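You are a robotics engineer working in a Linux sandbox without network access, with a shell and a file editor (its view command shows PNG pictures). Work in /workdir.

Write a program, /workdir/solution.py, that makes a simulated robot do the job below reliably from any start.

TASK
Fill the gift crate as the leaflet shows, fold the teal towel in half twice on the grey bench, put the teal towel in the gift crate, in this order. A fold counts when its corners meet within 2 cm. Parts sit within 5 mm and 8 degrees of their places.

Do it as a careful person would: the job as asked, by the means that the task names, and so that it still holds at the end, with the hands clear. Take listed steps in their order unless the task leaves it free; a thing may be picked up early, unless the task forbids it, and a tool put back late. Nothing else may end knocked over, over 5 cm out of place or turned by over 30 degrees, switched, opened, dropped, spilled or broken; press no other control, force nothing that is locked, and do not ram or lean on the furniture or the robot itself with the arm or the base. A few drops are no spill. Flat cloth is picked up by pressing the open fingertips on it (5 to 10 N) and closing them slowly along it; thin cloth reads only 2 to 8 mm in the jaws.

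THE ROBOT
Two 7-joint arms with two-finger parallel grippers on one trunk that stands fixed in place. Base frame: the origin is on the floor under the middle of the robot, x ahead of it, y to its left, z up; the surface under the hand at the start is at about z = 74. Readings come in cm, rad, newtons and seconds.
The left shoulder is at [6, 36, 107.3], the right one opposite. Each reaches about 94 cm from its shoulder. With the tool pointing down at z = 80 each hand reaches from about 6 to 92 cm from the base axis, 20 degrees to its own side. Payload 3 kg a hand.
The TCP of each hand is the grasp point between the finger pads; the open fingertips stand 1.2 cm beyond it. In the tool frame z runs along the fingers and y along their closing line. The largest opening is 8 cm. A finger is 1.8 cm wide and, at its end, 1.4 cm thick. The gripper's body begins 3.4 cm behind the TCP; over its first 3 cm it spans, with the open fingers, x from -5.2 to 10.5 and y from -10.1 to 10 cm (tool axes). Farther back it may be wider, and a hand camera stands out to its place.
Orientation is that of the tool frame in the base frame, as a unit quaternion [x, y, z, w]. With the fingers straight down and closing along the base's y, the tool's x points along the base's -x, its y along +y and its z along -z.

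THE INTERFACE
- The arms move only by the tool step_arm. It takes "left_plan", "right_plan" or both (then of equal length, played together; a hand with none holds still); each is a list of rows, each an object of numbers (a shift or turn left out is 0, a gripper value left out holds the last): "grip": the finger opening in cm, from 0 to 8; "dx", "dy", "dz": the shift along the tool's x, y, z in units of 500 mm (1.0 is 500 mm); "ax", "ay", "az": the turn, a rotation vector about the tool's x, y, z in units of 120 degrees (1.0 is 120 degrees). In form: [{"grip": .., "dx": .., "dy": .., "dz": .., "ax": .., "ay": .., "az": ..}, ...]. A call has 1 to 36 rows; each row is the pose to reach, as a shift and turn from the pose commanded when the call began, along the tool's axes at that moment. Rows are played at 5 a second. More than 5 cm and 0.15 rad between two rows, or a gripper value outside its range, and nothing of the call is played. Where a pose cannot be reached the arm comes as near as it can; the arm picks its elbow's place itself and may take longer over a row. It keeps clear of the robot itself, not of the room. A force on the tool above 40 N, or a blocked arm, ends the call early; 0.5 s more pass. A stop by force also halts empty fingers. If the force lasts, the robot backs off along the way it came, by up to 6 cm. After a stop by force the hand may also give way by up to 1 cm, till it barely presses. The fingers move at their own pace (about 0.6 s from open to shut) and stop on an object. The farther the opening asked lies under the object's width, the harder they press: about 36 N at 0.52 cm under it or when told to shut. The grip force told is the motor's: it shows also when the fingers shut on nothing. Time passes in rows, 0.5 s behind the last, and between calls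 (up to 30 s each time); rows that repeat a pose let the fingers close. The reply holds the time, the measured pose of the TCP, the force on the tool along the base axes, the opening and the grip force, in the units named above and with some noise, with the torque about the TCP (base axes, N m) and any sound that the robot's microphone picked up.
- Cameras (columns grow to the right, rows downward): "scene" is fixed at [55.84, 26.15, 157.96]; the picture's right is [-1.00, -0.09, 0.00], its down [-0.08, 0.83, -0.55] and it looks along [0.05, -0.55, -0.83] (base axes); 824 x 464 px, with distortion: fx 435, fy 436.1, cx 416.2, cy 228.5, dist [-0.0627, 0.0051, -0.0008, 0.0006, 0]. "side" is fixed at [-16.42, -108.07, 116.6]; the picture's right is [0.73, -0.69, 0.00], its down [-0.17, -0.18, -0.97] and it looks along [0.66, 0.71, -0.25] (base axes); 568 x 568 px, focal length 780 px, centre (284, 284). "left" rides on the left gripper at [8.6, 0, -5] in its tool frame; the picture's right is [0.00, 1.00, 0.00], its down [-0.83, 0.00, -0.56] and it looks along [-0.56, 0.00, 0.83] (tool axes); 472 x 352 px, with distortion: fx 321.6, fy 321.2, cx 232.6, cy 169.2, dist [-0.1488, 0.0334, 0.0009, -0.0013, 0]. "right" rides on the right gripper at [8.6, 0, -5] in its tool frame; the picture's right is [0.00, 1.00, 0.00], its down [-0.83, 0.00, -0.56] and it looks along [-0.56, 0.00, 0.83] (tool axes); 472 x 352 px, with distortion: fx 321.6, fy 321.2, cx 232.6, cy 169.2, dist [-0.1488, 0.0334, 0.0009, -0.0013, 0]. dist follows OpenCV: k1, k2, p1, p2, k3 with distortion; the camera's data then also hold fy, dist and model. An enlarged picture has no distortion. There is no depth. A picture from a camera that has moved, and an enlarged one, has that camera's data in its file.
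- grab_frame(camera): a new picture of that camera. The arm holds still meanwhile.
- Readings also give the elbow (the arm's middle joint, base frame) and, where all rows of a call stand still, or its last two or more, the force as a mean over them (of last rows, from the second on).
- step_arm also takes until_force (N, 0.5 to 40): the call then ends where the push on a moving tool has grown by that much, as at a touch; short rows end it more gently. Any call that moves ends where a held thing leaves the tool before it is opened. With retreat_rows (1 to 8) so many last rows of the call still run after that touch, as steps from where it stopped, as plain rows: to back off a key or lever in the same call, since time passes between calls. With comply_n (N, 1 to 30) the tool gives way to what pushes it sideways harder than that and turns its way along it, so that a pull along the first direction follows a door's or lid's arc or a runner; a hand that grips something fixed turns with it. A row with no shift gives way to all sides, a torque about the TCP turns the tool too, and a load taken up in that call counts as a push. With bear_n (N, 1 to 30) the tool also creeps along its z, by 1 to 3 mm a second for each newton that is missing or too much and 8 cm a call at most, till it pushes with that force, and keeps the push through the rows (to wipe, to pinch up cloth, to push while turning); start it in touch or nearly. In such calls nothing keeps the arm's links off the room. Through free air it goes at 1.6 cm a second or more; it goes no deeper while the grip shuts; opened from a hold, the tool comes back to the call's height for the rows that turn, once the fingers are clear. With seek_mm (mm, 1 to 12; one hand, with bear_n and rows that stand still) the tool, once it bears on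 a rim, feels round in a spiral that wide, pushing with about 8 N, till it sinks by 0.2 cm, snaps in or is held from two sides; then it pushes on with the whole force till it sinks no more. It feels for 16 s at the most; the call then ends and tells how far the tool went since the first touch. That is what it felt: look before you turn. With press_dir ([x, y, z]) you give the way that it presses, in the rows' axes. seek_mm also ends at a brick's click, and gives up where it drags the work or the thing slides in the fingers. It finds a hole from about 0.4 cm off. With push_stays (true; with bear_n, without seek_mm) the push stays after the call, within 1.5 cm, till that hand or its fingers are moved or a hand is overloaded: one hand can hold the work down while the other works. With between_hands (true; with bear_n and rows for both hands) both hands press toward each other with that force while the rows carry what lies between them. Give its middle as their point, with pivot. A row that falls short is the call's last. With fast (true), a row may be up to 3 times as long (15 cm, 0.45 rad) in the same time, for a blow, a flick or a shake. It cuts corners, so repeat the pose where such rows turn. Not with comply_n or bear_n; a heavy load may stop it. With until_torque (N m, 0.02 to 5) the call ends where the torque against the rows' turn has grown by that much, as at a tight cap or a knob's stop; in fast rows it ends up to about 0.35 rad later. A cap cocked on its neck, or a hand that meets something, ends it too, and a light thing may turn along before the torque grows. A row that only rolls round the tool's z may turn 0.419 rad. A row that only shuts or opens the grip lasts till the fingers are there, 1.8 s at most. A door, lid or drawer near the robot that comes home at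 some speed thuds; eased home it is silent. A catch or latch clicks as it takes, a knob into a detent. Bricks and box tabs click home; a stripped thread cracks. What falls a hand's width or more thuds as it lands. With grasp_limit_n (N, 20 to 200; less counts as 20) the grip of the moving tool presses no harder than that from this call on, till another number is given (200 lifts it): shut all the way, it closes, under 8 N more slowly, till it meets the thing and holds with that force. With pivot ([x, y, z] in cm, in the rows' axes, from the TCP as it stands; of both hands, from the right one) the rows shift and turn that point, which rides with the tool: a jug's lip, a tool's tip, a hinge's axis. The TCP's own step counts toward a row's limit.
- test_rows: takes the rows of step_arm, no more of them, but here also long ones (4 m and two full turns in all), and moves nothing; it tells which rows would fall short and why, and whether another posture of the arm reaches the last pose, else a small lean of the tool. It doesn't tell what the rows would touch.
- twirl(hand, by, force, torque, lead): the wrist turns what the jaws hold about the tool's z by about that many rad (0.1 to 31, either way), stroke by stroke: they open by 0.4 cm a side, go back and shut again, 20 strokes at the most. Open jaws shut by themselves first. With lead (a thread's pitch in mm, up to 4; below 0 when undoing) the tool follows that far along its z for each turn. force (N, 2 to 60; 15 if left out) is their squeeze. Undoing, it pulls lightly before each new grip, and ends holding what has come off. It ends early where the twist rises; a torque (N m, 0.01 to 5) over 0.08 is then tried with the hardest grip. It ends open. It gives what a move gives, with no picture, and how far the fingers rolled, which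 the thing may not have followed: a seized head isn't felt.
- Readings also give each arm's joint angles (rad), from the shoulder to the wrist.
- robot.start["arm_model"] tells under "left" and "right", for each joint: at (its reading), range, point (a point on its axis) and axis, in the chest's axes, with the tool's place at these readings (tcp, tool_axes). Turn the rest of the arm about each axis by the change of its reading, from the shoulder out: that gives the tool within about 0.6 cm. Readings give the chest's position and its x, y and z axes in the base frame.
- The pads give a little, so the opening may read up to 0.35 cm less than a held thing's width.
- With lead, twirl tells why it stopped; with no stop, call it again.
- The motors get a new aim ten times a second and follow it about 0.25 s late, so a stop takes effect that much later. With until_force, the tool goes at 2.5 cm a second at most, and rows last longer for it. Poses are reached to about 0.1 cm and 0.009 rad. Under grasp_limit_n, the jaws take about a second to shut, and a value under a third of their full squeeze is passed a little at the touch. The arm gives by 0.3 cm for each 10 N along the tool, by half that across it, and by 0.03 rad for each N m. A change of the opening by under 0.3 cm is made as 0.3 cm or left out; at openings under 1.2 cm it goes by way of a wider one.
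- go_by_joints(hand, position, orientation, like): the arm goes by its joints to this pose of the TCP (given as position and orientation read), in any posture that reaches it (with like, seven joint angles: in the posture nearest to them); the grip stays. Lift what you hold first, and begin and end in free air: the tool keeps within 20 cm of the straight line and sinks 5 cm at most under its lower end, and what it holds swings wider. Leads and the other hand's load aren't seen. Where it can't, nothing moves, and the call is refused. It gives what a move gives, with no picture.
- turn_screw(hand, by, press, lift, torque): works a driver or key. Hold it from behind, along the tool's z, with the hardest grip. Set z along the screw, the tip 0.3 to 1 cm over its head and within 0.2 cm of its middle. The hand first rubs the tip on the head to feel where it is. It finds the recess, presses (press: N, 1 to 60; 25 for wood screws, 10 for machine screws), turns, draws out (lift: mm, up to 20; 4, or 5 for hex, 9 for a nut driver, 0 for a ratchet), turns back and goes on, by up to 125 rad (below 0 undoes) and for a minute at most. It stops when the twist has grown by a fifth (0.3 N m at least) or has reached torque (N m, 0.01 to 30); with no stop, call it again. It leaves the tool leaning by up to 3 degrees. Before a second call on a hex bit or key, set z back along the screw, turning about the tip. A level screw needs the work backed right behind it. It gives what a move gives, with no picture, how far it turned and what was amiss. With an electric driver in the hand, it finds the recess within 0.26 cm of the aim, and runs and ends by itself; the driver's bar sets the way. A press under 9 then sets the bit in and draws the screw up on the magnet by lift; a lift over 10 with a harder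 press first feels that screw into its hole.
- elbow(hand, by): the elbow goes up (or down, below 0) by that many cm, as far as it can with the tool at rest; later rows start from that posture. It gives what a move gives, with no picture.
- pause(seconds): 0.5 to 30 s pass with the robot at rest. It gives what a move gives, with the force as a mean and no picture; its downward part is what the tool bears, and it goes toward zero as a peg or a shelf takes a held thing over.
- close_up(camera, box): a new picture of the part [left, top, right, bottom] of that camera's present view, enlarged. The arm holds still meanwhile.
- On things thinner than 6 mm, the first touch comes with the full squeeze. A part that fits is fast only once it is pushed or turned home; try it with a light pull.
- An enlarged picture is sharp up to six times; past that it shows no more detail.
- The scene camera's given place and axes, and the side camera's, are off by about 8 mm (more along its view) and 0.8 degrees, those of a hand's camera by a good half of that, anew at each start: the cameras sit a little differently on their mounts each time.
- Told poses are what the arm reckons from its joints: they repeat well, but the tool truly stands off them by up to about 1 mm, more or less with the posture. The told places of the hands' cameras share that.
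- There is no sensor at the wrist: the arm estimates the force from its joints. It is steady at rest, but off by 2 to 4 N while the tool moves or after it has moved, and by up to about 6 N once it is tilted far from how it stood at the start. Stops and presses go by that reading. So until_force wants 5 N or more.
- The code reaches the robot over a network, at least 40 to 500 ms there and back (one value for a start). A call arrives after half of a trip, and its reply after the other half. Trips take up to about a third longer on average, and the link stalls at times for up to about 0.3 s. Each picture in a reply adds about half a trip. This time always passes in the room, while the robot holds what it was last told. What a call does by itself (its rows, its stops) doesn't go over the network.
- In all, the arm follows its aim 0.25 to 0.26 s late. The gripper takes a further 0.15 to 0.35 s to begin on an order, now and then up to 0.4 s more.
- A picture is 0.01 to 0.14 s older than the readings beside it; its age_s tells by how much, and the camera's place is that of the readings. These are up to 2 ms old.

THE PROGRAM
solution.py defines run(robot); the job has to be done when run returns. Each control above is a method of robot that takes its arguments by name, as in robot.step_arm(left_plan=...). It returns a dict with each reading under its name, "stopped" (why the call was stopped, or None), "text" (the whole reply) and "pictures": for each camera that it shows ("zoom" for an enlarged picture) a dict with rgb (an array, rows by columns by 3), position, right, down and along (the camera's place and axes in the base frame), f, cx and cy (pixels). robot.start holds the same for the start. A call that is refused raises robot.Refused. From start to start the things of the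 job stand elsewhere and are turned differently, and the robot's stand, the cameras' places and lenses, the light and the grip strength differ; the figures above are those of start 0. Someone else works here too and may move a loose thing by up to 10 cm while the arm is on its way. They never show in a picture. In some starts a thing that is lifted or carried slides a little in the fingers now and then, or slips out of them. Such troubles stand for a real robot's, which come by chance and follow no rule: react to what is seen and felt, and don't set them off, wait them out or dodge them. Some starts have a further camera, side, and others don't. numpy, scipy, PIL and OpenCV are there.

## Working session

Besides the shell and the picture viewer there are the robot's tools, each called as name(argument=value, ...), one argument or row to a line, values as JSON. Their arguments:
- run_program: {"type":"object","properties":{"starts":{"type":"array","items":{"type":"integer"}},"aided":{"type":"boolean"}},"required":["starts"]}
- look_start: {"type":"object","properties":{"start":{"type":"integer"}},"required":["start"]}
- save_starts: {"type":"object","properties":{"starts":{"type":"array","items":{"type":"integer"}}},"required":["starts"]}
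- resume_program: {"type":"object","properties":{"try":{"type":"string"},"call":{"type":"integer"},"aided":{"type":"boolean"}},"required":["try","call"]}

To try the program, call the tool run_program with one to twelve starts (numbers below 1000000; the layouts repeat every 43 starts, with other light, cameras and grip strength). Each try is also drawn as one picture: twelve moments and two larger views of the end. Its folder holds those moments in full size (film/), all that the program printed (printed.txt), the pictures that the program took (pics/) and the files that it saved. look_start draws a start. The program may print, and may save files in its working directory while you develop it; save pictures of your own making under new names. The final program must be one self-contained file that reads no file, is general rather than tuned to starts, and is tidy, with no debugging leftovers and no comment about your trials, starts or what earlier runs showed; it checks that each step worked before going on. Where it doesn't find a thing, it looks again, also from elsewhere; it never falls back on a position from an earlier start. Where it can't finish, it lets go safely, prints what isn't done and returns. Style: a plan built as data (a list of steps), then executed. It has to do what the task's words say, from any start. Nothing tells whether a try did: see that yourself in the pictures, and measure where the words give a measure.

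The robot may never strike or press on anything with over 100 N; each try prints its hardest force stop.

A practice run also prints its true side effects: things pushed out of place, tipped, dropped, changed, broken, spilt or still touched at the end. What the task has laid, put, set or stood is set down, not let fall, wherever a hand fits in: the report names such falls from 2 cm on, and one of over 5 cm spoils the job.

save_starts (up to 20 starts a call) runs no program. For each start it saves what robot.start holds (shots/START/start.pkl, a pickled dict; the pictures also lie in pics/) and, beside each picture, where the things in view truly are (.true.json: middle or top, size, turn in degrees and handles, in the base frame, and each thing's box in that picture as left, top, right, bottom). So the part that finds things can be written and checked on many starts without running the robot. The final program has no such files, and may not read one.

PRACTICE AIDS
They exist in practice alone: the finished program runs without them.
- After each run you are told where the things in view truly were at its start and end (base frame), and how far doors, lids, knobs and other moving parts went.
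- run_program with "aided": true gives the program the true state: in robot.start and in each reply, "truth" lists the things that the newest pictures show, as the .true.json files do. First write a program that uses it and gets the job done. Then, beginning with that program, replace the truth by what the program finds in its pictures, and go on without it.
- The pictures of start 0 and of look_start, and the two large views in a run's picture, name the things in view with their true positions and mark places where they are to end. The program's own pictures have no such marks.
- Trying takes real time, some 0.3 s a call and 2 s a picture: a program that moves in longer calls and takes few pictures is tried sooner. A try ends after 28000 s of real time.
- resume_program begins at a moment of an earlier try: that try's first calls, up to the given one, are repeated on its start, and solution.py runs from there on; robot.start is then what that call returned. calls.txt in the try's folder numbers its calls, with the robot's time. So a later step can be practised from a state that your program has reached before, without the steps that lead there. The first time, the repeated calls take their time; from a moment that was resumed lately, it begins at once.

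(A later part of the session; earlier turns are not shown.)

```bash
cd /workdir && cat dev/hook.py dev/towel.py dev/only.py dev/lab.py dev/l1.py dev/state.py res.py tt.sh mklab.py mk.sh
```

```text
# ---- dev hook
import pickle,time,traceback
np.set_printoptions(suppress=True,precision=2,linewidth=170)
NAMES={'gift card':'gift card','hand cream jar':'hand cream jar','lotion bottle':'small lotion bottle','body wash bottle':'small body wash bottle','shampoo bottle':'small shampoo bottle','nail brush carton':'nail brush carton','scent roller':'scent roller','lip balm':'lip balm','soap carton':'guest soap carton','gift crate':'gift crate','holder':'toiletries holder'}
TR=[];LOG=[];TRUTH={};CTX={'t':0,'n':0,'tag':[]}
def say(*a): TR.append('%d|%.0f '%(CTX['n'],CTX['t'])+' '.join(str(x) for x in a))
def _wrap(owner,name,after=None,tag=True):
    g=globals(); old=getattr(owner,name) if owner else g[name]
    def new(*a,**k):
        if tag: CTX['tag'].append(name)
        try: r=old(*a,**k)
        finally:
            if tag: CTX['tag'].pop()
        if after: after(r,*a,**k)
        return r
    if owner: setattr(owner,name,new)
    else: g[name]=new
def _call(r,s,control,**k):
    CTX['n']+=1; CTX['t']=r.get('time',CTX['t'])
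    for t in r.get('truth') or []:
        if 'top' not in t: TRUTH[t['name']]=t
    if r.get('stopped') and 'as much' not in r['stopped']: say('  STOP',CTX['tag'][-1:],r['stopped'][:110],*[(r[h+'_position'],r[h+'_elbow'],r[h+'_wrist_force']) for h in HANDS if h+'_plan' in k and 'seek_mm' not in k and 'left the' not in r['stopped']])
    if control=='elbow': say('  elbow',k['hand'])
    for h in HANDS:
        q=r.get(h+'_joint angles')
        if q and abs(q[2]-CTX.get(h,0))>.2 and max(abs(q[2]),abs(CTX.get(h,0)))>.65: CTX[h]=q[2]; say('  q3',h,'%.1f'%q[2],CTX['tag'][-1:],control[:2],'ey%.0f'%r[h+'_elbow'][1],'tw%.0f'%twist(h,s.pose(h)))
    if 'out of reach' in r.get('text',''): say('  SHORT',CTX['tag'][-1:])
    if 'seek_mm' in k: say('  SEEK',(r['stopped'] or '')[:80])
_wrap(Arms,'call',_call,False)
def _look(v,w,h): CTX['w']=w; LOG.append(dict(cam=h,tag='/'.join(CTX['tag']),pic=v.picture,T=dict(TRUTH),tool=v.tool,w=w.arms.width(h),t=CTX['t'],n=CTX['n'],mount=v.camera.mount.copy(),poses={b.name:b.pose.copy() for b in w.bodies()}))
_wrap(World,'look',_look,False)
def err(b):
    t=TRUTH.get(NAMES[b.name])
    return 'err %s tilt %.0f/%.0f'%(b.middle-t['centre'],tilt_of(b.pose),t['tilt']) if t and b.pose is not None else 'tilt %.0f'%tilt_of(b.pose) if b.pose is not None else None
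def _plan(mv,w,rl,p,held=None,may=True):
    if mv.hold is not None:
        f=lambda F:'tw%d l%d'%(twist(w.packer,F@mv.hold),np.degrees(np.arccos(min(1,-(F@mv.hold)[2,2]))))
        say(p.name[:9],'c%.1f w%.1f'%(mv.cost,mv.width),mv.hold[:3,3]-UP*p.height,f(mv.start),f(mv.goal),('direct' if mv.direct else 'REST')+' REPLAN'*bool(held),'dz%.1f'%(mv.goal[2,3]-w.seat(p)[2,3]))
_wrap(None,'plan_move',_plan)
_wrap(World,'locate',lambda r,w,p:say('  LOCATED',p.name[:9],'crate xy',apply(invert(w.crate.pose),p.middle),'axis',p.pose[:3,2]@w.crate.pose[:3,:3],err(p),'packed'*(p.name in w.packed),'LOG',len(LOG)))
_wrap(World,'relocate_crate',lambda r,w,h:say('  RELOCATED crate'))
_wrap(World,'confirm',lambda r,w,p,v:r or say('  unconfirmed',CTX['tag'][-1:],p.name[:9],err(p),'LOG',len(LOG)),False)
_wrap(World,'take_stock',lambda r,w:say('stock',w.packer,'worst',max((length(b.middle[:2]-TRUTH[NAMES[b.name]]['centre'][:2]),b.name) for b in w.bodies()) if TRUTH else ''))
_wrap(None,'measure_hold',lambda r,w,p,h,v:(length((r-h)[:3,3])>.4 or abs(r-h)[:3,:3].max()>.04) and say('  hold changed',(r-h)[:3,3],'%.0f deg'%(abs(r-h)[:3,:3].max()*57),err(p)))
_wrap(None,'bring',lambda r,w,rl,p,mv,h:r or say('  LOST',p.name[:9],w.arms.width(w.packer)))
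_wrap(None,'pick_up',lambda r,w,p,mv:r is None and say('  not picked'))
_cr=Arms.can_reach
def can_reach(s,goals):
    r=_cr(s,goals)
    if not r: say('  cannot',s.robot.test_rows(**{h+'_plan':s.rows(s.pose(h),p) for h,p in s.paths(goals,shift=40.,turn=1.2).items()})['text'][:130].replace('\n',' '))
    return r
Arms.can_reach=can_reach
#EXTRA
_run=run
def run(robot):
    for t in robot.start.get('truth') or []:
        if 'top' not in t: TRUTH[t['name']]=t
    try: _run(robot)
    except Exception: say(traceback.format_exc()); print(traceback.format_exc()[-300:])
    finally:
        say('end'); open('trace.txt','w').write('\n'.join(TR)+'\n'); pickle.dump(LOG,open('log.pkl','wb'))

# ---- towel hooks
def tw():
    t=TRUTH.get('teal towel')
    return (np.array(t['own_corners']),t['lies_open'],t['top_z']) if t else (np.zeros((4,3)),0,0)
def _see(r,w,layers=1,floor=0.):
    o=r[0]; C,op,top=tw(); LOG[-1].update(outline=o.points,layers=layers)
    say('see L%d'%layers,'area %.0f'%o.area,o.sides,'gap %.1f'%max(np.linalg.norm(o.points-c,axis=1).min() for c in o.corners),'open',op,'top',top,'LOG',len(LOG)-1)
_wrap(None,'see_towel',_see)
def _sheet(r,w,layers,floor=0.):
    C,op,top=tw(); D=np.linalg.norm(C[:,None]-C,axis=2)
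    if layers==1: say('sheet err',np.array([C[np.linalg.norm(C[:,:2]-c,axis=1).argmin(),:2]-c for c in r]).ravel(),'z',C[:,2]); return
    u=w.open_side; A=np.c_[u,-normal_of(u)]
    if layers==2:
        S=C[np.argsort(C[:,:2]@A[:,1])]; P=[p[np.argsort(p[:,2])] for p in (S[:2],S[2:])]
        say('RESULT fold1',*[(p[1,:2]-p[0,:2])@A for p in P],'z',*[p[:,2] for p in P]); return
    S=C[np.argsort(C[:,2])]
    if (S[0,:2]-r.mean(0))@A[:,1]<0: A[:,1]*=-1
    say('RESULT',('crate' if floor else 'fold2'),'max %.1f h%.1f'%(D.max(),np.linalg.norm((C[:,None]-C)[...,:2],axis=2).max()),*((S[1:,:2]-S[0,:2])@A),'z',S[:,2],apply(invert(w.crate.pose),lifted(r.mean(0),0))[:2] if floor else '')
_wrap(None,'see_sheet',_sheet)
_wrap(None,'pinch',lambda r,a,n,l,c=0:say('pinch',[(h,a.width(h),round(float(a.pose(h)[2,3]),2),int(p.roll),int(p.pitch),int(twist(h,p.pose()))) for h,p in n.items()]))
_wrap(None,'stretch',lambda r,a,n:say('stretch %.1f'%length(n['left'].tip-n['right'].tip),r and round(r,1)))
def _ch(r,w,rl,o,layers=1,tested=True):
    if not tested: return
    if not r: say('no option'); return
    d=r.details; n=r.strokes
    say('chose %.1f'%r.cost,tuple(d) if isinstance(d,Lay) else ('far %.0f'%bearing(d[1]) if np.ndim(d[1]) else 'floor %.1f'%d[1]) if isinstance(d,tuple) else d,[(h[0],s[0].side,int(s[-1].roll),int(s[-1].pitch),int(r.stops[h][-1].out)) for h,s in n.items()],
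        'drag %.0f'%length(d[0].mean(0)-LOG[-1]['outline'].mean(0)-d[1]*7.4) if isinstance(d,tuple) and not isinstance(d,Lay) and np.ndim(d[1]) else '')
    LOG[-1].update(pins=[s[0].tip for s in n.values()])
_wrap(None,'choose',_ch)
_wrap(None,'slide',lambda r,w,rl,o,s:say('  slid',s))
_wrap(Arms,'unwind',lambda r,a,h:abs(a.readings[h+'_joint angles'][2])>.35 and say('  still wound',h),False)
_wrap(None,'sight_edge',lambda r,w,s,e,l:say('  unseen edge LOG',len(LOG)) if r is None else say('sight',[round(float(r[h]@heading(s[h].out)),2) for h in s]))
_rel=release
def release(a,nips,opening=SWEEP):
    if TRUTH and 'fold_towel' in CTX['tag']:
        CTX['w'].look(list(nips)[0]); C=tw()[0]
        if len(nips)==2:
            q=lambda C:[np.round([(c-n.tip)@np.append(heading(n.yaw+90*n.side),0),c[2]-74],1) for n in nips.values() for c in sorted(C,key=lambda c:length(c[:2]-n.tip[:2]))[:2]]
            b=q(C); _rel(a,nips,opening); CTX['w'].look('left'); say('land',*b,'->',*q(tw()[0])); return
    _rel(a,nips,opening)
_wrap(None,'fold_towel')
PLAN=[s._replace(action=fold_towel) if 'fold' in s.goal.split() else s for s in PLAN]
_wrap(None,'put_down',lambda r,w,h:say('  PUT DOWN'))
_wrap(None,'hover',lambda r,w,n:r or say('  no hover'))
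_wrap(None,'hang_and_lay',lambda r,*a:say('  hung'))
_wrap(None,'carry',lambda r,a,s,*k:r or say('  carry failed',[a.width(h) for h in s]))
def _prep(w):
    global TURN; TURN=(0.,-.5)[int(w.crate.pose[0,3]*100)%2]; say('TURN',TURN)
    prepare_bench(w); s=invert(w.front)@w.site; say('site',s[:2,3],'%.0f'%yaw_of(s),'front',w.front[:2,3],'%.1f'%yaw_of(w.front),[c.calibrated for c in w.cameras.values()])
PLAN=[s._replace(action=_prep) if s.action is prepare_bench else s for s in PLAN]
PLAN=[s for s in PLAN if s.action not in (pack,check_packing)]; FRESH_STARTS=0

LAB={}
def C4(w,h=None):
    w.look(h or LAB.get('hand','left')); return np.array(TRUTH['teal towel']['own_corners'])
def P4(w,tag,h=None):
    C=C4(w,h); o=LAB.setdefault('order',np.argsort(C[:,2])); S=C[o]; u=LAB['u']; A=np.c_[u,-normal_of(u)*LAB.get('v',1)]
    D=S[:,None]-S
    print(tag,*np.round((S[1:,:2]-S[0,:2])@A,1),'z',np.round(S[:,2]-74,1),'h%.1f'%np.linalg.norm(D[...,:2],axis=2).max()); return C
def pat(w,h,spot,yaw,z=4,force=8,wipe=(0,0)):
    a=w.arms; T=lambda z,d=(0,0):pose(lifted(spot+np.array(d),z+TIP),tool_axes(yaw))
    a.travel(h,T(z+3),0,z=83); a.move(h,T(z),opening=0)
    a.play({h:[(T(z),0)]*10+[(T(z,np.array(wipe)*k/4),0) for k in range(1,5) if np.any(wipe)]},bear_n=force); z0=a.pose(h)[2,3]-TIP-74
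    a.move(h,shifted(a.pose(h),UP*6)); return z0
def side_option(w,corners,out,path,layers=4,along=0.,hands=HANDS,tipz=1.5):
    k=max(range(4),key=lambda k:outward(corners,k)@out); out=outward(corners,k)
    pin=(corners[k]+corners[(k+1)%4])/2-FLAP[layers]*out+along*normal_of(out)
    stops=[Stop(lifted(pin,tipz),bearing(out),TAKE)]+[Stop(lifted(pin+d*out,z),bearing(out),SET if z<3 else SWING) for d,z in path]
    return choose(w,Relief(w,None,12),[Option(0.,{h:stops}) for h in hands],layers)
def observe(w,h,target,yaw,dist=24,pitch=32,zoom=True):
    axes=tool_axes(yaw,pitch); T=pose(np.array(target)-axes@(unit([-0.56,0,0.83])*dist+LENS),axes)
    w.arms.travel(h,T,8); return T
def snap(w,h,box=(136,100,336,250)):
    p=w.arms.call('close_up',camera=h,box=list(box))['pictures']['zoom']; LOG.append(dict(cam=h,tag='snap',pic=p,t=CTX['t']))
def D4(w,tag,h):
    C=C4(w,h); o=LAB.setdefault('order',np.argsort(C[:,2])); S=C[o]; u=LAB['u']
    print(tag,np.round((S[1:,:2]-S[0,:2])@u,1),'z',np.round(S[:,2]-74,1),'w',w.arms.width(h))

def run(robot):
    w=restore(robot); a=w.arms
    def J(t): print(t,*[(np.round(a.readings[h+'_joint angles'],1),np.round(a.readings[h+'_elbow']),np.round(a.pose(h)[:3,3],1)) for h in HANDS[:1]],a.readings['time'])
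    J('start')
    try: print(a.call('elbow',hand='left',by=10)['text'][:150]); J('up')
    except robot.Refused as e: print(e)
    try: print(a.call('elbow',hand='left',by=10)['text'][:150]); J('up')
    except robot.Refused as e: print(e)
    print(a.play(a.paths({h:[shifted(a.pose(h),(-12,0,-10))] for h in HANDS},shift=2))); J('on')
    print(a.play(a.paths({h:[shifted(a.pose(h),(-10,0,-8))] for h in HANDS},shift=2))); J('on')

def restore(robot):
    w=World(Arms(robot)); w.packer='right'
    for h,m in {'left': [0.01573719417744163, 0.2886843816721944, -0.533445583843266, 0.005523511545714278, -0.0026291240050098914, -0.00011812913710472955], 'right': [-0.011611884508028372, 0.20432770506942607, 0.06578769076959357, 0.010362570149802105, 8.404843080543133e-05, 0.00588038301168504]}.items(): w.cameras[h].mount=np.array(m); w.cameras[h].calibrated=True
    P={'gift crate': [[0.9977, 0.0683, -0.0, 48.3816], [-0.0683, 0.9977, -0.0, -18.5584], [0.0, 0.0, 1.0, 74.0], [0.0, 0.0, 0.0, 1.0]], 'holder': [[1.0, 0.0012, -0.0, 48.9822], [-0.0012, 1.0, 0.0, -39.5268], [0.0, -0.0, 1.0, 74.0], [0.0, 0.0, 0.0, 1.0]], 'gift card': [[1.0, -0.0038, -0.0, 63.6018], [0.0038, 1.0, 0.0, -39.532], [0.0, -0.0, 1.0, 74.4], [0.0, 0.0, 0.0, 1.0]], 'hand cream jar': [[0.8074, -0.59, 0.0, 36.1361], [0.59, 0.8074, -0.0, -36.8528], [-0.0, 0.0, 1.0, 74.4], [0.0, 0.0, 0.0, 1.0]], 'lotion bottle': [[0.7791, 0.6269, -0.0, 52.8395], [-0.6269, 0.7791, 0.0, -36.3421], [0.0, 0.0, 1.0, 74.4], [0.0, 0.0, 0.0, 1.0]], 'body wash bottle': [[-0.9986, 0.053, -0.0, 58.5392], [-0.053, -0.9986, 0.0, -39.5479], [-0.0, 0.0, 1.0, 74.4], [0.0, 0.0, 0.0, 1.0]], 'shampoo bottle': [[-0.6716, 0.7409, -0.0, 52.8266], [-0.7409, -0.6716, -0.0, -42.743], [-0.0, 0.0, 1.0, 74.4], [0.0, 0.0, 0.0, 1.0]], 'nail brush carton': [[0.9999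, -0.013, -0.0, 46.284], [0.013, 0.9999, -0.0, -48.5818], [0.0, 0.0, 1.0, 74.0], [0.0, 0.0, 0.0, 1.0]], 'lip balm': [[0.6193, 0.7852, -0.0, 36.2396], [-0.7852, 0.6193, 0.0, -43.6684], [0.0, -0.0, 1.0, 74.4], [0.0, 0.0, 0.0, 1.0]], 'scent roller': [[0.5761, 0.8174, 0.0, 41.7934], [-0.8174, 0.5761, 0.0, -35.3999], [-0.0, -0.0, 1.0, 74.4], [0.0, 0.0, 0.0, 1.0]], 'soap carton': [[-1.0, 0.0074, -0.0, 47.1277], [-0.0074, -1.0, 0.0, -39.5705], [-0.0, 0.0, 1.0, 74.4], [0.0, 0.0, 0.0, 1.0]]}
    for b in (w.crate,w.holder,*w.parts.values()): b.pose=np.array(P[b.name]) if b.name in P else None
    w.front=standing([29.89, -17.91],BENCH_Z,-2.0); w.site=w.front@standing([23.0, 37.0],0,0); w.towel_spot=w.site[:2,3]
    return w
"""res.py RUN: fold accuracy table"""
import sys,glob,re
for d in sorted(glob.glob('runs/%s*'%sys.argv[1]),key=lambda d:(d[:8],int(d.split('start')[1]))):
    T=[l.split(' ',1)[1] for l in open(d+'/trace.txt') if '|' in l[:5]]
    N=lambda l:[float(x) for x in re.findall(r'-?\d+\.?\d*',l)]
    f=lambda v:' '.join('%.1f'%x for x in v)
    out=[d.split('start')[1]+':']; last=''; lifts=0
    for l in T:
        if l.startswith('TURN'): out.append('T'+l.split()[1])
        if l.startswith('stretch'): lifts+=1
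        if l.startswith('pinch'): last='/'.join(re.findall(r"', (\d\.\d+)",l))
        if l.startswith('land') and '-l' in sys.argv: v=N(l); out.append('land '+f(v[0:8:2])+' > '+f(v[8:16:2]))
        if 'RESULT fold1' in l: v=N(l)[1:]; out.append('n%d w%s F1 %s z%s'%(lifts,last,f(v[:4]),f([v[5]-74,v[7]-74])))
        if 'RESULT fold2' in l or 'RESULT crate' in l: v=N(l.split('max')[1]); out.append('w%s %s h%.1f %s z%.1f'%(last,'F2' if 'fold2' in l else 'CR',v[1],f(v[2:8]),v[11]-v[8]))
        if l.startswith('see L2') or l.startswith('see L4'): v=N(l); out.append('(%s)'%f(v[2:4]))
    print(' | '.join(out))
#!/bin/bash
# tt.sh RUN : compact towel traces
for d in /workdir/runs/$1*; do echo "== $(basename $d)"; grep -v -e 'stock' -e RELOC -e 'sheet err' -e '^.*end$' -e "SHORT \[\]" $d/trace.txt | cut -d' ' -f2- | sed -e 's/see L/L/; s/area //; s/ gap.*LOG /#/; s/RESULT //' -e "s/[][(),']//g; s/left/l/g; s/right/r/g; s/  */ /g" | grep -e "${2:-.}" | cut -c1-${3:-95} | tr '\n' ';' | cut -c1-${4:-1500}; echo; done
import sys,pickle,re,numpy as np
run=sys.argv[1]; L=pickle.load(open(f'runs/{run}/log.pkl','rb')); t=open(f'runs/{run}/trace.txt').read()
m=re.search(r'site \[(.*?)\] (\S+) front \[(.*?)\] (\S+)',t); f=lambda s:[float(x) for x in s.split()]
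mounts={l['cam']:l['mount'].tolist() for l in L}; packer=re.search(r'stock (\w+)',t).group(1)
open('dev/state.py','w').write(f'''
def restore(robot):
    w=World(Arms(robot)); w.packer={packer!r}
    for h,m in {mounts}.items(): w.cameras[h].mount=np.array(m); w.cameras[h].calibrated=True
    P={ {k:v.round(4).tolist() for k,v in L[-1]['poses'].items()} }
    for b in (w.crate,w.holder,*w.parts.values()): b.pose=np.array(P[b.name]) if b.name in P else None
    w.front=standing({f(m.group(3))},BENCH_Z,{m.group(4)}); w.site=w.front@standing({f(m.group(1))},0,{m.group(2)}); w.towel_spot=w.site[:2,3]
    return w
''')
#!/bin/bash
# mk.sh LINES start...
n=$1; shift
for s in "$@"; do (mkdir -p /tmp/m$s/v; cd /tmp/m$s; OMP_NUM_THREADS=1 timeout 550 python /workdir/mock.py $s 2>&1 | grep -v cloth | tail -n 3 | cut -c1-200; grep -v -e 'sheet err' -e RESULT -e stock -e sight trace.txt | cut -d' ' -f2- | sed 's/open.*//' | cut -c1-130 | head -$n )  > /tmp/m$s.out & done; wait
for s in "$@"; do echo == $s; cat /tmp/m$s.out; done
```

```bash
cd /workdir && cat src/d_world.py
```

```text
# ---------------------------------------------------------------- what stands where

SEARCH_LEVELS = (0.0, HOLDER_FLOOR, 1.0, HOLDER_TOP, INSERT_TOP)


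class World:
    """The things on the bench as they were last seen, and the ways of looking for them."""

    def __init__(self, arms):
        self.arms, self.cameras = arms, {hand: Camera() for hand in HANDS}
        self.crate, self.holder = make_crate(), make_holder()
        self.parts = {name: Body(name, part.solids) for name, part in PARTS.items()}
        self.packed, self.misses, self.packer, self.just_found = set(), [], None, None
        self.front = self.site = self.towel_spot = self.open_side = self.skew = None

    def bodies(self, but=None):
        things = (self.crate, self.holder, *self.parts.values())
        return [body for body in things if body.pose is not None and not (but and body.name == but.name)]

    def bench(self):
        """A frame under the crate's middle whose x points to the back of the bench."""
        yaw, place = yaw_of(self.crate.pose), self.crate.pose[:3, 3]
        yaw += 180 * (abs(wrap(yaw - bearing(place))) > 90)
        if self.holder.pose is not None:
            yaw += wrap(yaw_of(self.holder.pose) - yaw, 180) / 2
        return standing(place, BENCH_Z, yaw)

    def leaflet(self):
        """A leaning board in front of where the leaflet stands, behind the crate and the holder."""
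        bench = self.bench()
        back = max(apply(invert(bench) @ body.pose, [(-end, 0, 0), (end, 0, 0)])[:, 0].max()
                   for body, end in ((self.crate, 17.3), (self.holder, 16.0)) if body.pose is not None)
        board = box((0, 20), (-62, 28), (0, 33), "bench")
        return Body("leaflet", [board], bench @ pose((back + 3.0, 0, 0), about("y", 36)))

    def on_bench(self, origin, rays):
        """Which rays meet the part of the bench where the job's things can be."""
        hits = origin + rays * (BENCH_Z - origin[2]) / np.minimum(rays[:, 2:], -1e-3)
        x, y, _ = apply(invert(self.bench()), hits).T
        return (np.abs(x) < 34) & (np.abs(y) < 65)

    def seat(self, part):
        return self.crate.pose @ pose(PARTS[part.name].seat)

    def is_seated(self, part):
        off = invert(self.seat(part)) @ part.pose
        turned = 0 if part.round else abs(wrap(yaw_of(off), 180))
        return length(off[:2, 3]) < 0.6 and abs(off[2, 3]) < 0.45 and max(tilt_of(off), turned) < 7

    def note(self, part):
        """Parts in their places ride with the crate from now on."""
        self.packed.discard(part.name)
        if self.is_seated(part):
            self.packed.add(part.name)
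            part.pose = self.seat(part)

    def put_crate(self, frame):
        self.crate.pose = frame
        for name in self.packed:
            self.parts[name].pose = self.seat(self.parts[name])

    def parking(self, hand):
        place = (46, min(self.crate.pose[1, 3] + 52, 46), 111) if hand == "left" else (42, -56, 111)
        return pose(place, tool_axes(0))

    def park(self, hand):
        """Takes the open hand up and out of the other's way."""
        if length((self.arms.pose(hand) - self.parking(hand))[:3, 3]) > 3:
            self.arms.travel(hand, self.parking(hand), 8)
            self.arms.unwind(hand)

    # ------------------------------------------------------------ looking

    def look(self, hand):
        picture = self.arms.call("grab_frame", camera=hand)["pictures"][hand]
        return View(picture, self.cameras[hand], self.arms.pose(hand), self.arms.width(hand))

    def look_around(self, hand, target, distance, turns, steepest=-20):
        views = []
        for turn in turns:
            self.arms.travel(hand, viewpoint(hand, target, distance, turn, steepest))
            views.append(self.look(hand))
        return views

    def survey(self):
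        """Finds the crate, the holder and the parts."""
        for reach, side, pitch in ((44, 22, -8), (46, 16, 15), (34, 30, -20)):
            views = []
            for hand, y in zip(HANDS, (side, -side)):
                self.arms.travel(hand, pose((reach, y, 114), tool_axes(0, pitch)), 8)
                views.append(self.look(hand))
            if self.find_crate(views):
                middle = apply(self.bench(), (0, -11, 0))
                self.packer = min(HANDS, key=lambda hand: length(middle - SHOULDER[hand]))
                self.park(other(self.packer))
                if self.calibrate(self.packer, views):
                    break
        else:
            raise Failed("the crate was not found")
        self.take_stock()

    def find_crate(self, views):
        found = search(self.crate, views, [], lambda origin, rays: 1, [0.0], False)
        if found and found[0][1] > 50 * len(views):
            self.put_crate(found[0][0])
            return True
        return False

    def calibrate(self, hand, earlier=()):
        """Learns how the hand's camera sits on its mount from views of the crate."""
        camera, middle = self.cameras[hand], self.crate.pose[:3, 3] + UP * 3
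        turns = (-65, 0, 65) if hand == self.packer else SIGN[hand] * np.array((-70, -25, 20))
        views = self.look_around(hand, middle, 38, turns)
        views += self.look_around(hand, apply(self.bench(), (0, -16, 4)), 42, (35, -35)) * (hand == self.packer)
        earlier = [view for view in earlier if view.camera is camera]
        for chosen in (views + earlier, views):
            camera.mount = np.zeros(6)
            share = align(self.crate, chosen, self.bodies(self.crate), freedom(self.crate.pose),
                          (2, 1, 0.5, 0.25, 0.25), camera)
            self.put_crate(self.crate.pose)
            camera.calibrated = share > 0.65
            if camera.calibrated or not self.find_crate(views):
                break
        return camera.calibrated

    def follow_crate(self, views):
        """Brings the crate's pose up to date if it is near where it was."""
        crate = self.crate.at(self.crate.pose)
        share = align(crate, views, self.bodies(crate), freedom(crate.pose, slide=0.5, turn=0.03))
        if share > 0.4:
            self.put_crate(crate.pose)
        return share > 0.4

    def relocate_crate(self, hand):
        for distance, turns in ((40, (-30, 30)), (52, (-50, 0, 50))):
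            views = self.look_around(hand, self.crate.pose[:3, 3], distance, turns)
            if self.follow_crate(views) or (self.find_crate(views) and self.follow_crate(views)):
                return views
        raise Failed("the crate was not found again")

    def find_holder(self, views):
        """Tries the poses that pairs of parts in their pockets would give the holder."""
        loose = [part for part in self.parts.values() if part.pose is not None and part.name not in self.packed]
        stock = np.array([(*PARTS[part.name].stock, 0) for part in loose])
        seen = np.array([(*part.pose[:2, 3], BENCH_Z) for part in loose])
        guesses = []
        for a, b in combinations(range(len(loose)), 2):
            axes = about("z", bearing(seen[b] - seen[a]) - bearing(stock[b] - stock[a]))
            frame = pose((seen[a] + seen[b] - axes @ (stock[a] + stock[b])) / 2, axes)
            guesses.append((np.minimum(np.linalg.norm(apply(frame, stock) - seen, axis=1), 1.5).sum(), frame))
        frames = [frame for _, frame in sorted(guesses, key=lambda guess: guess[0])[:2]]
        best = 0.3
        for frame in frames + [self.holder.pose] * (self.holder.pose is not None):
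            holder = self.holder.at(frame)
            share = align(holder, views, self.bodies(holder), freedom(frame, slide=0.7, turn=0.05))
            if share > best:
                best, self.holder.pose = share, holder.pose

    def take_stock(self):
        """Finds the parts that stand to the right of the crate; the least colourful ones come last."""
        views = self.look_around(self.packer, apply(self.bench(), (0, -22, 4)), 42, (-35, 35))
        order = sorted(self.parts.values(), key=lambda part: {"black": 1, "white": 2}.get(part.solids[0].colour, 0))
        for part in order:
            self.find(part, views, False)
        self.find_holder(views)
        for part in order:
            if part.pose is None or self.stand(part, views) < 0.35:
                self.locate(part)

    def levels(self, part):
        """The heights on which the part can rest where it is, the likeliest first."""
        foot = np.append(part.middle[:2], BENCH_Z + 0.3)
        if self.crate.distance(foot) < 0 or length((self.seat(part) - part.pose)[:2, 3]) < 1:
            return PARTS[part.name].seat[2], CRATE_FLOOR, INSERT_TOP
        if self.holder.pose is None or self.holder.distance(foot) < 0:
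            return HOLDER_FLOOR, HOLDER_TOP
        return 0.0,

    def stand(self, part, views):
        """Aligns a part that is known to stand upright."""
        part.pose = standing(part.middle, BENCH_Z + self.levels(part)[0], yaw_of(part.pose))
        return align(part, views, self.bodies(part), freedom(part.pose))

    def settle(self, part, views):
        """Aligns the part freely, and rests it on a level if it all but stands or lies there."""
        others = self.bodies(part)
        share = align(part, views, others, freedom(part.pose, 1.0, 1.0, 0.2, 0.2), (0.8, 0.4, 0.2, 0.2))
        up, middle, best = part.pose[2, :3], part.middle, share - 0.1
        sides = [UP, -UP, unit(up * (1, 1, 0))] if part.round else [*np.eye(3), *-np.eye(3)]
        side = max(sides, key=lambda side: side @ up)
        axes = Rotation.align_vectors([UP], [part.pose[:3, :3] @ side])[0].as_matrix() @ part.pose[:3, :3]
        rise = length(side * (*part.half[:2], part.height / 2))
        for level in self.levels(part) if side @ up > 0.985 else ():
            lift = BENCH_Z + level + rise - middle[2]
            resting = part.at(pose(middle + UP * lift, axes) @ pose(-UP * part.height / 2))
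            fit = align(resting, views, others, freedom(resting.pose), (0.4, 0.2)) if abs(lift) < 1.1 else 0.0
            if fit - 0.05 * abs(lift) > best:
                best, share, part.pose = fit - 0.05 * abs(lift), fit, resting.pose
        return share

    def find(self, part, views, tumbled):
        """Searches the views for the part; a tumbled one may lie in any way."""
        others, best, tried = self.bodies(part), 0.0, []
        found = search(part, views, others, self.on_bench, SEARCH_LEVELS[:5 if tumbled else 2], tumbled)
        for frame, score in found:
            if score < 0.4 * found[0][1] or any(np.abs(frame - old)[:3, 2:].max() < 0.25 for old in tried):
                continue
            tried.append(frame)
            trial = part.at(frame)
            share = self.settle(trial, views) if tumbled else self.stand(trial, views)
            turn = upturn(trial, views, others) if tumbled and len(part.solids) == 1 else 0
            if turn:
                trial.pose = trial.turned(about("x", turn))
                share = self.settle(trial, views)
            colours, cover = agreement(trial, views, others)
            quality = share ** 2 * (colours + 0.4) * cover ** 0.5
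            if share > 0.35 and quality > best:
                best, part.pose = quality, trial.pose
        if best:
            self.note(part)
        return best > 0

    def confirm(self, part, views):
        """Refines the part's pose and says whether it still is where it was."""
        trial = part.at(part.pose)
        share = align(trial, views, self.bodies(part), freedom(part.pose, slide=0.3, turn=0.06))
        if share < 0.5 or length(trial.middle - part.middle) > 0.8:
            return False
        part.pose = trial.pose
        return True

    def locate(self, part):
        """Looks for the part round its last place, then farther off, and checks its neighbours too."""
        bench = self.bench()
        near = apply(bench, (0, -22, 3)) if part.pose is None else np.append(part.middle[:2], BENCH_Z + 3)
        elsewhere = [apply(bench, (x, y, 2)) for x, y in ((0, -26), (-4, 0), (0, 24), (0, -46), (16, -12))]
        self.packed.discard(part.name)
        for spot, distance in [(near, 32)] + [(spot, 46) for spot in elsewhere]:
            for _ in range(2):
                views = self.look_around(self.packer, spot, distance, (-60, 60), 0)
                views += self.look_around(self.packer, spot, distance, (0,))
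                self.review(views, part)
                if not self.find(part, views, True):
                    break
                if distance < 40 and length(part.middle - spot) < 9:
                    self.just_found = part
                    return
                spot, distance = part.middle, 32
        raise Failed(f"the {part.name} was not found")

    def review(self, views, sought):
        """Checks the other things that the views show."""
        def shown(body):
            return sum(len(visible_edges(view, body, self.bodies(body))[0]) for view in views)

        if shown(self.crate) > 300 and not self.follow_crate(views):
            self.relocate_crate(self.packer)
        for part in self.parts.values():
            if part is not sought and part.pose is not None and part.name not in self.packed:
                if shown(part) > 30 and not self.confirm(part, views):
                    self.find(part, views, True)
        self.find_holder(views)
```

```bash
cd /workdir && cat src/e_pack.py
```

```text
# ---------------------------------------------------------------- planning grasps

Grip = namedtuple("Grip", "width holds costs")                  # holds: tool poses in the part's frame
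Station = namedtuple("Station", "frames costs extra_opening")   # poses that the part may have
Move = namedtuple("Move", "cost width hold start goal direct", defaults=[None] * 5)
PICK_PLAY, RELEASE_PLAY = 1.2, 0.7          # how much wider than the part the fingers open
DROPS = (0.0, 0.4, 0.8, 1.15)               # where the fingers do not fit, the pocket guides the last bit
MOST_LEAN = 62.0


class Relief:
    """The heights of the things on the bench, widened by several margins."""

    CELL, SPAN, MARGINS = 0.15, 51.0, (1, 3, 6, 40)

    def __init__(self, world, but, aside=-12):
        bodies, centre = [*world.bodies(but), world.leaflet()], apply(world.bench(), (0, aside, 0))
        self.corner = centre[:2] - self.SPAN
        steps = np.arange(0, 2 * self.SPAN, self.CELL)
        grid = np.stack(np.meshgrid(steps, steps, [BENCH_Z], indexing="ij"), -1).reshape(-1, 3) + (*self.corner, 0)
        eye = np.append(centre[:2], 1e5)
        rays = unit(grid - eye)
        heights = (eye[2] + cast(bodies, eye, rays)[0] * rays[:, 2]).reshape(len(steps), -1).astype(np.float32)
        kernels = [cv2.getStructuringElement(cv2.MORPH_ELLIPSE, (2 * m + 1, 2 * m + 1)) for m in self.MARGINS]
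        self.maps = np.array([cv2.dilate(heights, kernel) for kernel in kernels])

    def gaps(self, points, margin):
        """How high the points are above the map with this number."""
        cells = np.clip((points[..., :2] - self.corner) / self.CELL + 0.5, 0, self.maps.shape[1] - 1).astype(np.int32)
        return points[..., 2] - self.maps[margin][cells[..., 0], cells[..., 1]]

    def crowding(self, tools, opening):
        """The cost of how near the hand comes to things at the tool poses."""
        skin = hand_skin(opening)
        points, finger = apply_each(tools, skin), skin[:, 2] > -3.39
        near = self.gaps(points, 1)
        blocked = np.minimum(self.gaps(points[:, finger], 0).min(1), near[:, ~finger].min(1)) < -0.02
        return np.where(blocked, np.inf, 1.0 * (near.min(1) < 0.25) + 0.4 * (self.gaps(points, 2).min(1) < 0.55))


def faces_of(part):
    """The pairs of faces that the pads can press: frame (closing along y), width, half sizes, cost."""
    (thick, wide, _), tall = part.half, part.height / 2
    if len(part.solids) > 1:
        return [(pose(UP * 3.3), 3.2, 0.25, 3.1, 0.0), (pose(UP * 8.0), 2.2, 0.25, 0.8, 0.3)]
    middle = pose(UP * tall)
    if part.round:
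        faces, end = [(middle, 2 * wide, 0.25, tall, 0.0)], (0.8 * wide, 0.8 * wide)
    else:
        faces, end = [(middle, 2 * wide, thick, tall, 0.25 * (thick > 0.5)),
                      (middle @ pose(axes=about("z", 90)), 2 * thick, wide, tall, 1.0 * (thick < 0.5))], (thick, wide)
    if part.height < 7:
        faces += [(middle @ pose(axes=about("x", way)), part.height, *end, 0.0) for way in (-90, 90)]
    return faces


@lru_cache(None)
def grips_of(name):
    """All ways to have the part between the pads; deep holds with much contact are cheap."""
    pad = np.array(list(product(np.linspace(-0.9, 0.9, 13), [0], np.linspace(-0.8, TIP, 14))))
    grips = []
    for frame, width, across, along, cost in faces_of(Body(name, PARTS[name].solids)):
        sideways = [u * side for u in (0.35, 0.7, 1.05, 1.35, 2.0) for side in (-1, 1) if u < across + 1.25]
        holds, costs = [], []
        for pitch, u in product(range(-180, 180, 9), [0.0, *sideways]):
            ring = np.array([pose((u, 0, v), tool_axes(0, pitch)) for v in np.arange(along + 0.3, -along - 0.4, -0.3)])
            x, _, z = np.moveaxis(apply_each(ring, pad), -1, 0)
            touch = (np.abs(x) <= across) & (np.abs(z) <= along)
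            depth = np.minimum(along - np.where(touch, z, 9).min(1), along + np.where(touch, z, -9).max(1))
            contact = touch.mean(1) / min(1, across / 0.9)
            firm = (contact > 0.08) & (depth > min(0.9, along))
            if PARTS[name].solids[0].round:
                beside = np.abs(z) <= along
                firm &= (np.where(beside, x, 9).min(1) < -0.5) & (np.where(beside, x, -9).max(1) > 0.5)
            total = cost + 0.5 * np.maximum(3 - depth, 0) ** 2 + 0.15 * np.maximum(4.3 - depth, 0) + 0.4 * abs(u)
            holds.append(frame @ ring[firm])
            costs.append((total + 3 * np.maximum(0.6 - contact, 0))[firm])
        grips.append(Grip(width, np.vstack(holds), np.concatenate(costs)))
    return grips


def posture_costs(world, relief, tools):
    """The cost of leaning, twisting and stretching the arm for the tool poses."""
    hand, costs = world.packer, np.full(tools.shape[:-2], np.inf)
    usable = (-tools[..., 2, 2] > np.cos(np.radians(MOST_LEAN))) & (np.abs(tools[..., 2, 1]) < 0.4)
    tools = tools[usable]
    lean = np.degrees(np.arccos(np.clip(-tools[:, 2, 2], -1, 1)))
    spare = np.minimum(spare_reach(hand, tools), spare_reach(hand, pose(UP * 9) @ tools))
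    cost = (lean / 55) ** 2 + lean / 120 + (twist(hand, tools) / 150) ** 2 + np.maximum(2 - spare, 0) / 3
    cost += 5 * np.abs(tools[:, 2, 1])
    for miss in world.misses:
        off = np.abs(tools - miss)
        cost += 2.0 * (off[:, :3, :3].max((1, 2)) < 0.25) * (off[:, :3, 3].max(1) < 2.5)
    costs[usable] = np.where((spare > 0.6) & (relief.gaps(wrist(hand, tools), 3) > 7.5), cost, np.inf)
    return costs


def cheapest_move(world, relief, part, grips, stations):
    """The hold that serves all the stations best, with the part's pose at the first and the last."""
    best, shape = Move(np.inf), part.at(np.eye(4))
    sway = max(length(station.frames[0, :2, 2]) for station in stations)
    for grip in grips:
        level = np.all([np.abs(grip.holds[:, :3, 1] @ s.frames[:, 2, :3].T).min(1) < 0.4 for s in stations], axis=0)
        holds = grip.holds[level]
        prices = grip.costs[level] + 0.4 * sway * np.abs(holds[:, 2, 3] - part.height / 2)
        tables = [posture_costs(world, relief, s.frames @ holds[:, None]) + s.costs for s in stations]
        bounds = prices + sum(table.min(1) for table in tables)
        skin = hand_skin(grip.width + 0.55)
        skin = skin[(np.abs(skin[:, 1]) < 5) & (skin[:, 2] > -11)]
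        order = np.argsort(bounds)
        for batch in np.array_split(order, len(order) // 16 + 1):
            batch = batch[bounds[batch] < best.cost - 0.02]
            if not len(batch):
                break
            fits = shape.distance(apply_each(holds[batch], skin)).min(1) > 0.25
            totals, choices = np.where(fits | (len(stations) == 1 == len(holds)), prices[batch], np.inf), []
            for station, table in zip(stations, tables):
                costs = table[batch]
                row, column = np.nonzero(costs + totals[:, None] < best.cost)
                opening = min(8.0, grip.width + station.extra_opening)
                costs[row, column] += relief.crowding(station.frames[column] @ holds[batch][row], opening)
                totals = totals + costs.min(1)
                choices.append(station.frames[costs.argmin(1)])
            k = totals.argmin()
            if totals[k] < best.cost:
                best = Move(totals[k], grip.width, holds[batch][k], choices[0][k], choices[-1][k])
    return best


def like_poses(part, frame):
    """The poses in which the part looks the same."""
    if part.round and 1 < tilt_of(frame) < 179:
        level = unit(np.cross(UP, frame[:3, 2]))
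        frame = pose(frame[:3, 3], np.column_stack([np.cross(level, frame[:3, 2]), level, frame[:3, 2]]))
    return [frame @ pose(axes=about("z", turn)) for turn in range(0, 360, 15 if part.round else 180)]


def resting_places(world, relief, part):
    """Free spots near the part where it can be set down and taken anew: standing, and lying."""
    bench = world.bench()
    spots = [apply(bench, (x, y, 0)) for x, y in product((-9, -3, 3), (-42, -36, -30, -24, -18, 18))]
    spots = [spot for spot in spots if relief.gaps(spot, 3) > -0.1]
    spots = sorted(spots, key=lambda spot: length(spot - part.middle) + 30 * (apply(invert(bench), spot)[1] > 0))[:2]
    bay = apply(world.crate.pose, (*BAY.mean(0), CRATE_FLOOR))
    upright = [(standing(spot, spot[2], yaw_of(world.crate.pose) + turn), 1.5)
               for spot, turn in product([*spots, bay], range(0, 360, 30)) if relief.gaps(spot, 3) > -0.1]
    lying = []
    for spot, turn, side in product(spots, (-60, -40, -20, 20, 40, 60), range(4)):
        axes = about("z", azimuth(world.packer, spot) + turn) @ about("y", 90) @ about("z", 90 * side)
        if part.half[0] > 0.5 or side % 2 == 0:
            lying.append((pose(spot + UP * part.half[side % 2], axes) @ pose(-UP * part.height / 2), 9 + abs(abs(turn) - 40) / 20))
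    return [Station(np.array([frame for frame, _ in places]),
                    np.array([cost + length(frame[:3, 3] - part.middle) / 40 for frame, cost in places]), PICK_PLAY)
            for places in (upright, lying) if places]


def plan_move(world, relief, part, held=None, may_seat=True):
    """The part's next move: straight into its place, or to a spot where it can be taken better.

    If it is held already, held is its grip.
    """
    grips = [held] if held else grips_of(part.name)
    here = [] if held else [Station(np.array(like_poses(part, part.pose)), 0.0, PICK_PLAY)]
    seats = like_poses(part, world.seat(part))
    there = Station(np.array([shifted(seat, UP * drop) for drop in DROPS for seat in seats]),
                    1.5 * np.repeat(DROPS, len(seats)), RELEASE_PLAY)
    move = cheapest_move(world, relief, part, grips * may_seat, [*here, there])._replace(direct=True)
    if move.cost > 3:
        last_move = min(cheapest_move(world, relief, part, grips_of(part.name), [there]).cost, 20)
        for spots in resting_places(world, relief, part):
            spots = spots._replace(costs=spots.costs + last_move)
            if move.cost > spots.costs.min() + 0.3:
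                detour = cheapest_move(world, relief, part, grips, [*here, spots])._replace(direct=False)
                move = min(move, detour, key=lambda option: option.cost)
    return move


def low_route(world, relief, part, hold, goal):
    """Tool poses that take the held part to above the goal, as low as the things on the way allow."""
    hand, start = world.packer, world.arms.pose(world.packer)
    load = apply(invert(hold), skin_of(part.name)[0])
    count = max(2, row_count(hand, start, goal, 1.5, ROW_TURN))
    straight = np.array([start, *between(hand, start, goal, count)])
    way = np.append((goal - start)[:2, 3], 0)
    routes = []
    for bulge in (0, -0.2, 0.2, -0.4, 0.4):
        tools = straight.copy()
        tools[:, :3, 3] += np.outer(np.sin(np.linspace(0, np.pi, count + 1)), np.cross(UP, way)) * bulge
        tools[:, 2, 3] += np.maximum(1.8 - relief.gaps(apply_each(tools, load), 2).min(1),
                                     1.0 - relief.gaps(apply_each(tools, hand_skin(8.0)), 2).min(1))
        z = np.maximum.reduce([np.pad(tools[:, 2, 3], 1, "edge")[k:k + count + 1] for k in range(3)])
        tools[:, 2, 3] = np.minimum(np.maximum.accumulate(z), np.maximum.accumulate(z[::-1])[::-1])
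        short = np.maximum(0.5 - spare_reach(hand, tools).min(), 0)
        routes.append((tools[:, 2, 3].mean() + 4 * abs(bulge) + 50 * short, tools))
    tools = min(routes, key=lambda route: route[0])[1]
    return [*tools[:-1:2], tools[-1]]


# ---------------------------------------------------------------- filling the crate

LOOK_HEIGHT = 8.0                           # above the grasp, where the part is in mid picture
POCKET_DEPTH = 2.2


def likeliest(world, part, view, frames):
    """The pose, among many, whose colours the picture bears out best."""
    frames = np.array(frames)
    return frames[Evidence(view, part, world.bodies(part)).score(frames[:, :3, :3], frames[:, :3, 3])[0].argmax()]


def best_fit(world, part, view, starts, weights, pivot=None):
    """Aligns the part from several poses, of which the first is favoured; returns the share and the pose."""
    fits = []
    for start in starts:
        trial = part.at(start)
        share = align(trial, [view], world.bodies(part), weights, (1.0, 0.5, 0.3, 0.2), pivot=pivot)
        fits.append((share - 0.06 * bool(fits), trial.pose))
    return max(fits, key=lambda fit: fit[0])


def pick_up(world, part, move):
    """Takes the part; returns its hold, or None."""
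    arms, hand = world.arms, world.packer
    opening, part.pose = min(8.0, move.width + PICK_PLAY), move.start
    tools = [part.pose @ move.hold, move.goal @ move.hold]
    if not arms.travel(hand, shifted(tools[0], UP * LOOK_HEIGHT), opening):
        world.misses.append(tools[0])
        return None
    just_found, world.just_found = world.just_found is part, None
    if not world.confirm(part, [world.look(hand)]) and not just_found:
        world.locate(part)
        return None
    tools[0] = part.pose @ move.hold
    way = [tools[0], shifted(tools[0], UP * 6), shifted(tools[1], UP * 6), tools[1]]
    for tool, frames in zip(tools, (way[:1], way)):
        if not arms.can_reach({hand: frames}):
            world.misses.append(tool)
            return None
    back = unit(UP - tools[0][2, 1] * tools[0][:3, 1])
    if not arms.move(hand, shifted(tools[0], back * 5)):
        arms.move(hand, tools[0], shift=1.0, until_force=10)
    if length((arms.pose(hand) - tools[0])[:3, 3]) < 0.5:
        arms.grip(hand, 0)
        if abs(arms.width(hand) - move.width) < 0.5:
            return invert(part.pose) @ pose(arms.pose(hand)[:3, 3], tools[0][:3, :3])
    world.misses.append(tools[0])
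    let_go(world, opening)
    world.locate(part)
    return None


def let_go(world, opening):
    arms, hand = world.arms, world.packer
    tool = arms.pose(hand)
    back = unit(UP - tool[2, 1] * tool[:3, 1])
    arms.grip(hand, min(8.0, opening))
    arms.move(hand, shifted(tool, back * 3), shifted(tool, back * 3 + UP * 6), shift=2.0)


def measure_hold(world, part, hold, view):
    """The hold after the part may have slid or tipped in the fingers."""
    tool = world.arms.pose(world.packer)
    expected, axes = tool @ invert(hold), np.kron(np.eye(2), tool[:3, :3])

    def tipped(pitch, roll, slide):
        return tool @ pose(axes=about("y", pitch) @ about("x", roll)) @ invert(tool) @ shifted(expected, -UP * slide)

    def weights(*spread):
        return axes @ np.diag(np.array(spread) ** -2.0) @ axes.T

    share, frame = best_fit(world, part, view, [expected], weights(0.2, 0.05, 0.4, 0.01, 0.02, 0.005), tool[:3, 3])
    guess = likeliest(world, part, view, [tipped(*change) for change in product(
        range(-24, 25, 6), range(-15, 16, 5), np.arange(0, 3.3, 0.4))])
    starts = [guess] + [tipped(pitch, roll, 0.6) for pitch, roll in ((0, 0), (-12, 0), (12, 0), (0, -9), (0, 9))]
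    loose = best_fit(world, part, view, starts, weights(0.3, 0.15, 0.6, 0.08, 0.08, 0.01), tool[:3, 3])
    if loose[0] > max(share + 0.04, 0.5):
        share, frame = loose
    part.pose = frame if share > 0.4 else expected
    return invert(part.pose) @ tool


def bring(world, relief, part, move, hold):
    """Carries the part to its goal and lowers it there. Returns the move as made, or None if the part is lost."""
    arms, hand, tries = world.arms, world.packer, 0

    def landing():
        goal = move.goal
        if move.direct:
            goal = min(like_poses(part, world.seat(part)), key=lambda seat: length((seat - move.goal)[:3, 0]))
        return goal @ hold

    def held():
        part.pose = arms.pose(hand) @ invert(hold)
        return arms.width(hand) > min(move.width - 1.3, 1.5)

    for _ in range(6):
        route = low_route(world, relief, part, hold, landing())
        route.append(at_height(landing(), max(route[-1][2, 3], landing()[2, 3] + 2.3 + POCKET_DEPTH * move.direct)))
        rise = min(route[0][2, 3], arms.pose(hand)[2, 3] + 4)
        stopped = arms.move(hand, at_height(arms.pose(hand), rise), shift=1.5) or arms.move(hand, *route, shift=3.2)
        if not held():
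            return None
        view, planned = world.look(hand), move.hold
        hold = measure_hold(world, part, hold, view)
        replan = np.abs(hold - planned)[:3, :3].max() > 0.1 or length((hold - planned)[:3, 3]) > 1.0 or tries == 2
        if move.direct and not stopped and not world.follow_crate([view]) and not tries:
            world.relocate_crate(hand)
            relief, replan, tries = Relief(world, part), True, 1
        if replan:
            grip = Grip(round(arms.width(hand) + 0.1, 1), hold[None], np.zeros(1))
            change = plan_move(world, relief, part, grip, tries < 2)
            move, tries = (move._replace(hold=hold) if change.hold is None else change), tries + (tries == 2)
        if replan or stopped:
            continue
        drop = (move.goal[2, 3] - world.seat(part)[2, 3]) * move.direct
        arms.move(hand, at_height(landing(), arms.pose(hand)[2, 3]))
        arms.move(hand, shifted(landing(), UP * (drop if drop > 0.1 else -1.0)), shift=0.5, until_force=8)
        if held() and move.direct and 1.45 < arms.pose(hand)[2, 3] - landing()[2, 3] < 2.6:
            arms.call("step_arm", **{hand + "_plan": [{}] * 3}, bear_n=10, seek_mm=4,
                      press_dir=(-arms.pose(hand)[2, :3]).tolist())
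        if not held():
            return None
        if not move.direct or arms.pose(hand)[2, 3] - landing()[2, 3] < 1.45:
            return move
        tries += 1
    arms.move(hand, shifted(arms.pose(hand), -UP * 8), shift=0.5, until_force=8)
    return None


def came_to_rest(world, part, move):
    """Looks whether the part that was just let go stays where it was put."""
    view = world.look(world.packer)
    part.pose = world.seat(part) if move.direct else move.goal
    if move.direct:
        higher = likeliest(world, part, view, [shifted(part.pose, UP * z) for z in np.arange(0, 3, 0.2)])
        _, frame = best_fit(world, part, view, [part.pose, higher], freedom(part.pose, 0.1, 0.4, turn=0.05))
        if frame[2, 3] > part.pose[2, 3] + 0.6:
            return False
    if not world.confirm(part, [view]):
        return False
    world.note(part)
    return move.direct == (part.name in world.packed)


def pack(world, name):
    """Moves the part until it is seen in its place."""
    part, world.misses = world.parts[name], []
    for _ in range(12):
        if name in world.packed:
            return
        relief = Relief(world, part)
        move = plan_move(world, relief, part)
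        if move.hold is None:
            raise Failed(f"the {name} cannot be taken where it lies")
        hold = pick_up(world, part, move)
        if hold is not None:
            made = bring(world, relief, part, move, hold)
            let_go(world, move.width + (PICK_PLAY if made and not made.direct else RELEASE_PLAY))
            if not made or not came_to_rest(world, part, made):
                world.locate(part)
    raise Failed(f"the {name} does not go into its place")


def check_packing(world):
    """Looks at the filled crate from three sides and puts right what does not sit in its place."""
    for _ in range(3):
        views = world.look_around(world.packer, apply(world.crate.pose, (10, 0, 4)), 30, (-65, 0, 65), -10)
        if not world.follow_crate(views):
            world.relocate_crate(world.packer)
            continue
        for part in world.parts.values():
            seen = part.at(part.pose)
            if world.settle(seen, views) < 0.35 or not world.is_seated(seen):
                world.locate(part)
        if len(world.packed) == len(PARTS):
            return
        for name in PARTS:
            pack(world, name)
    raise Failed("the parts do not all sit in their places")
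```

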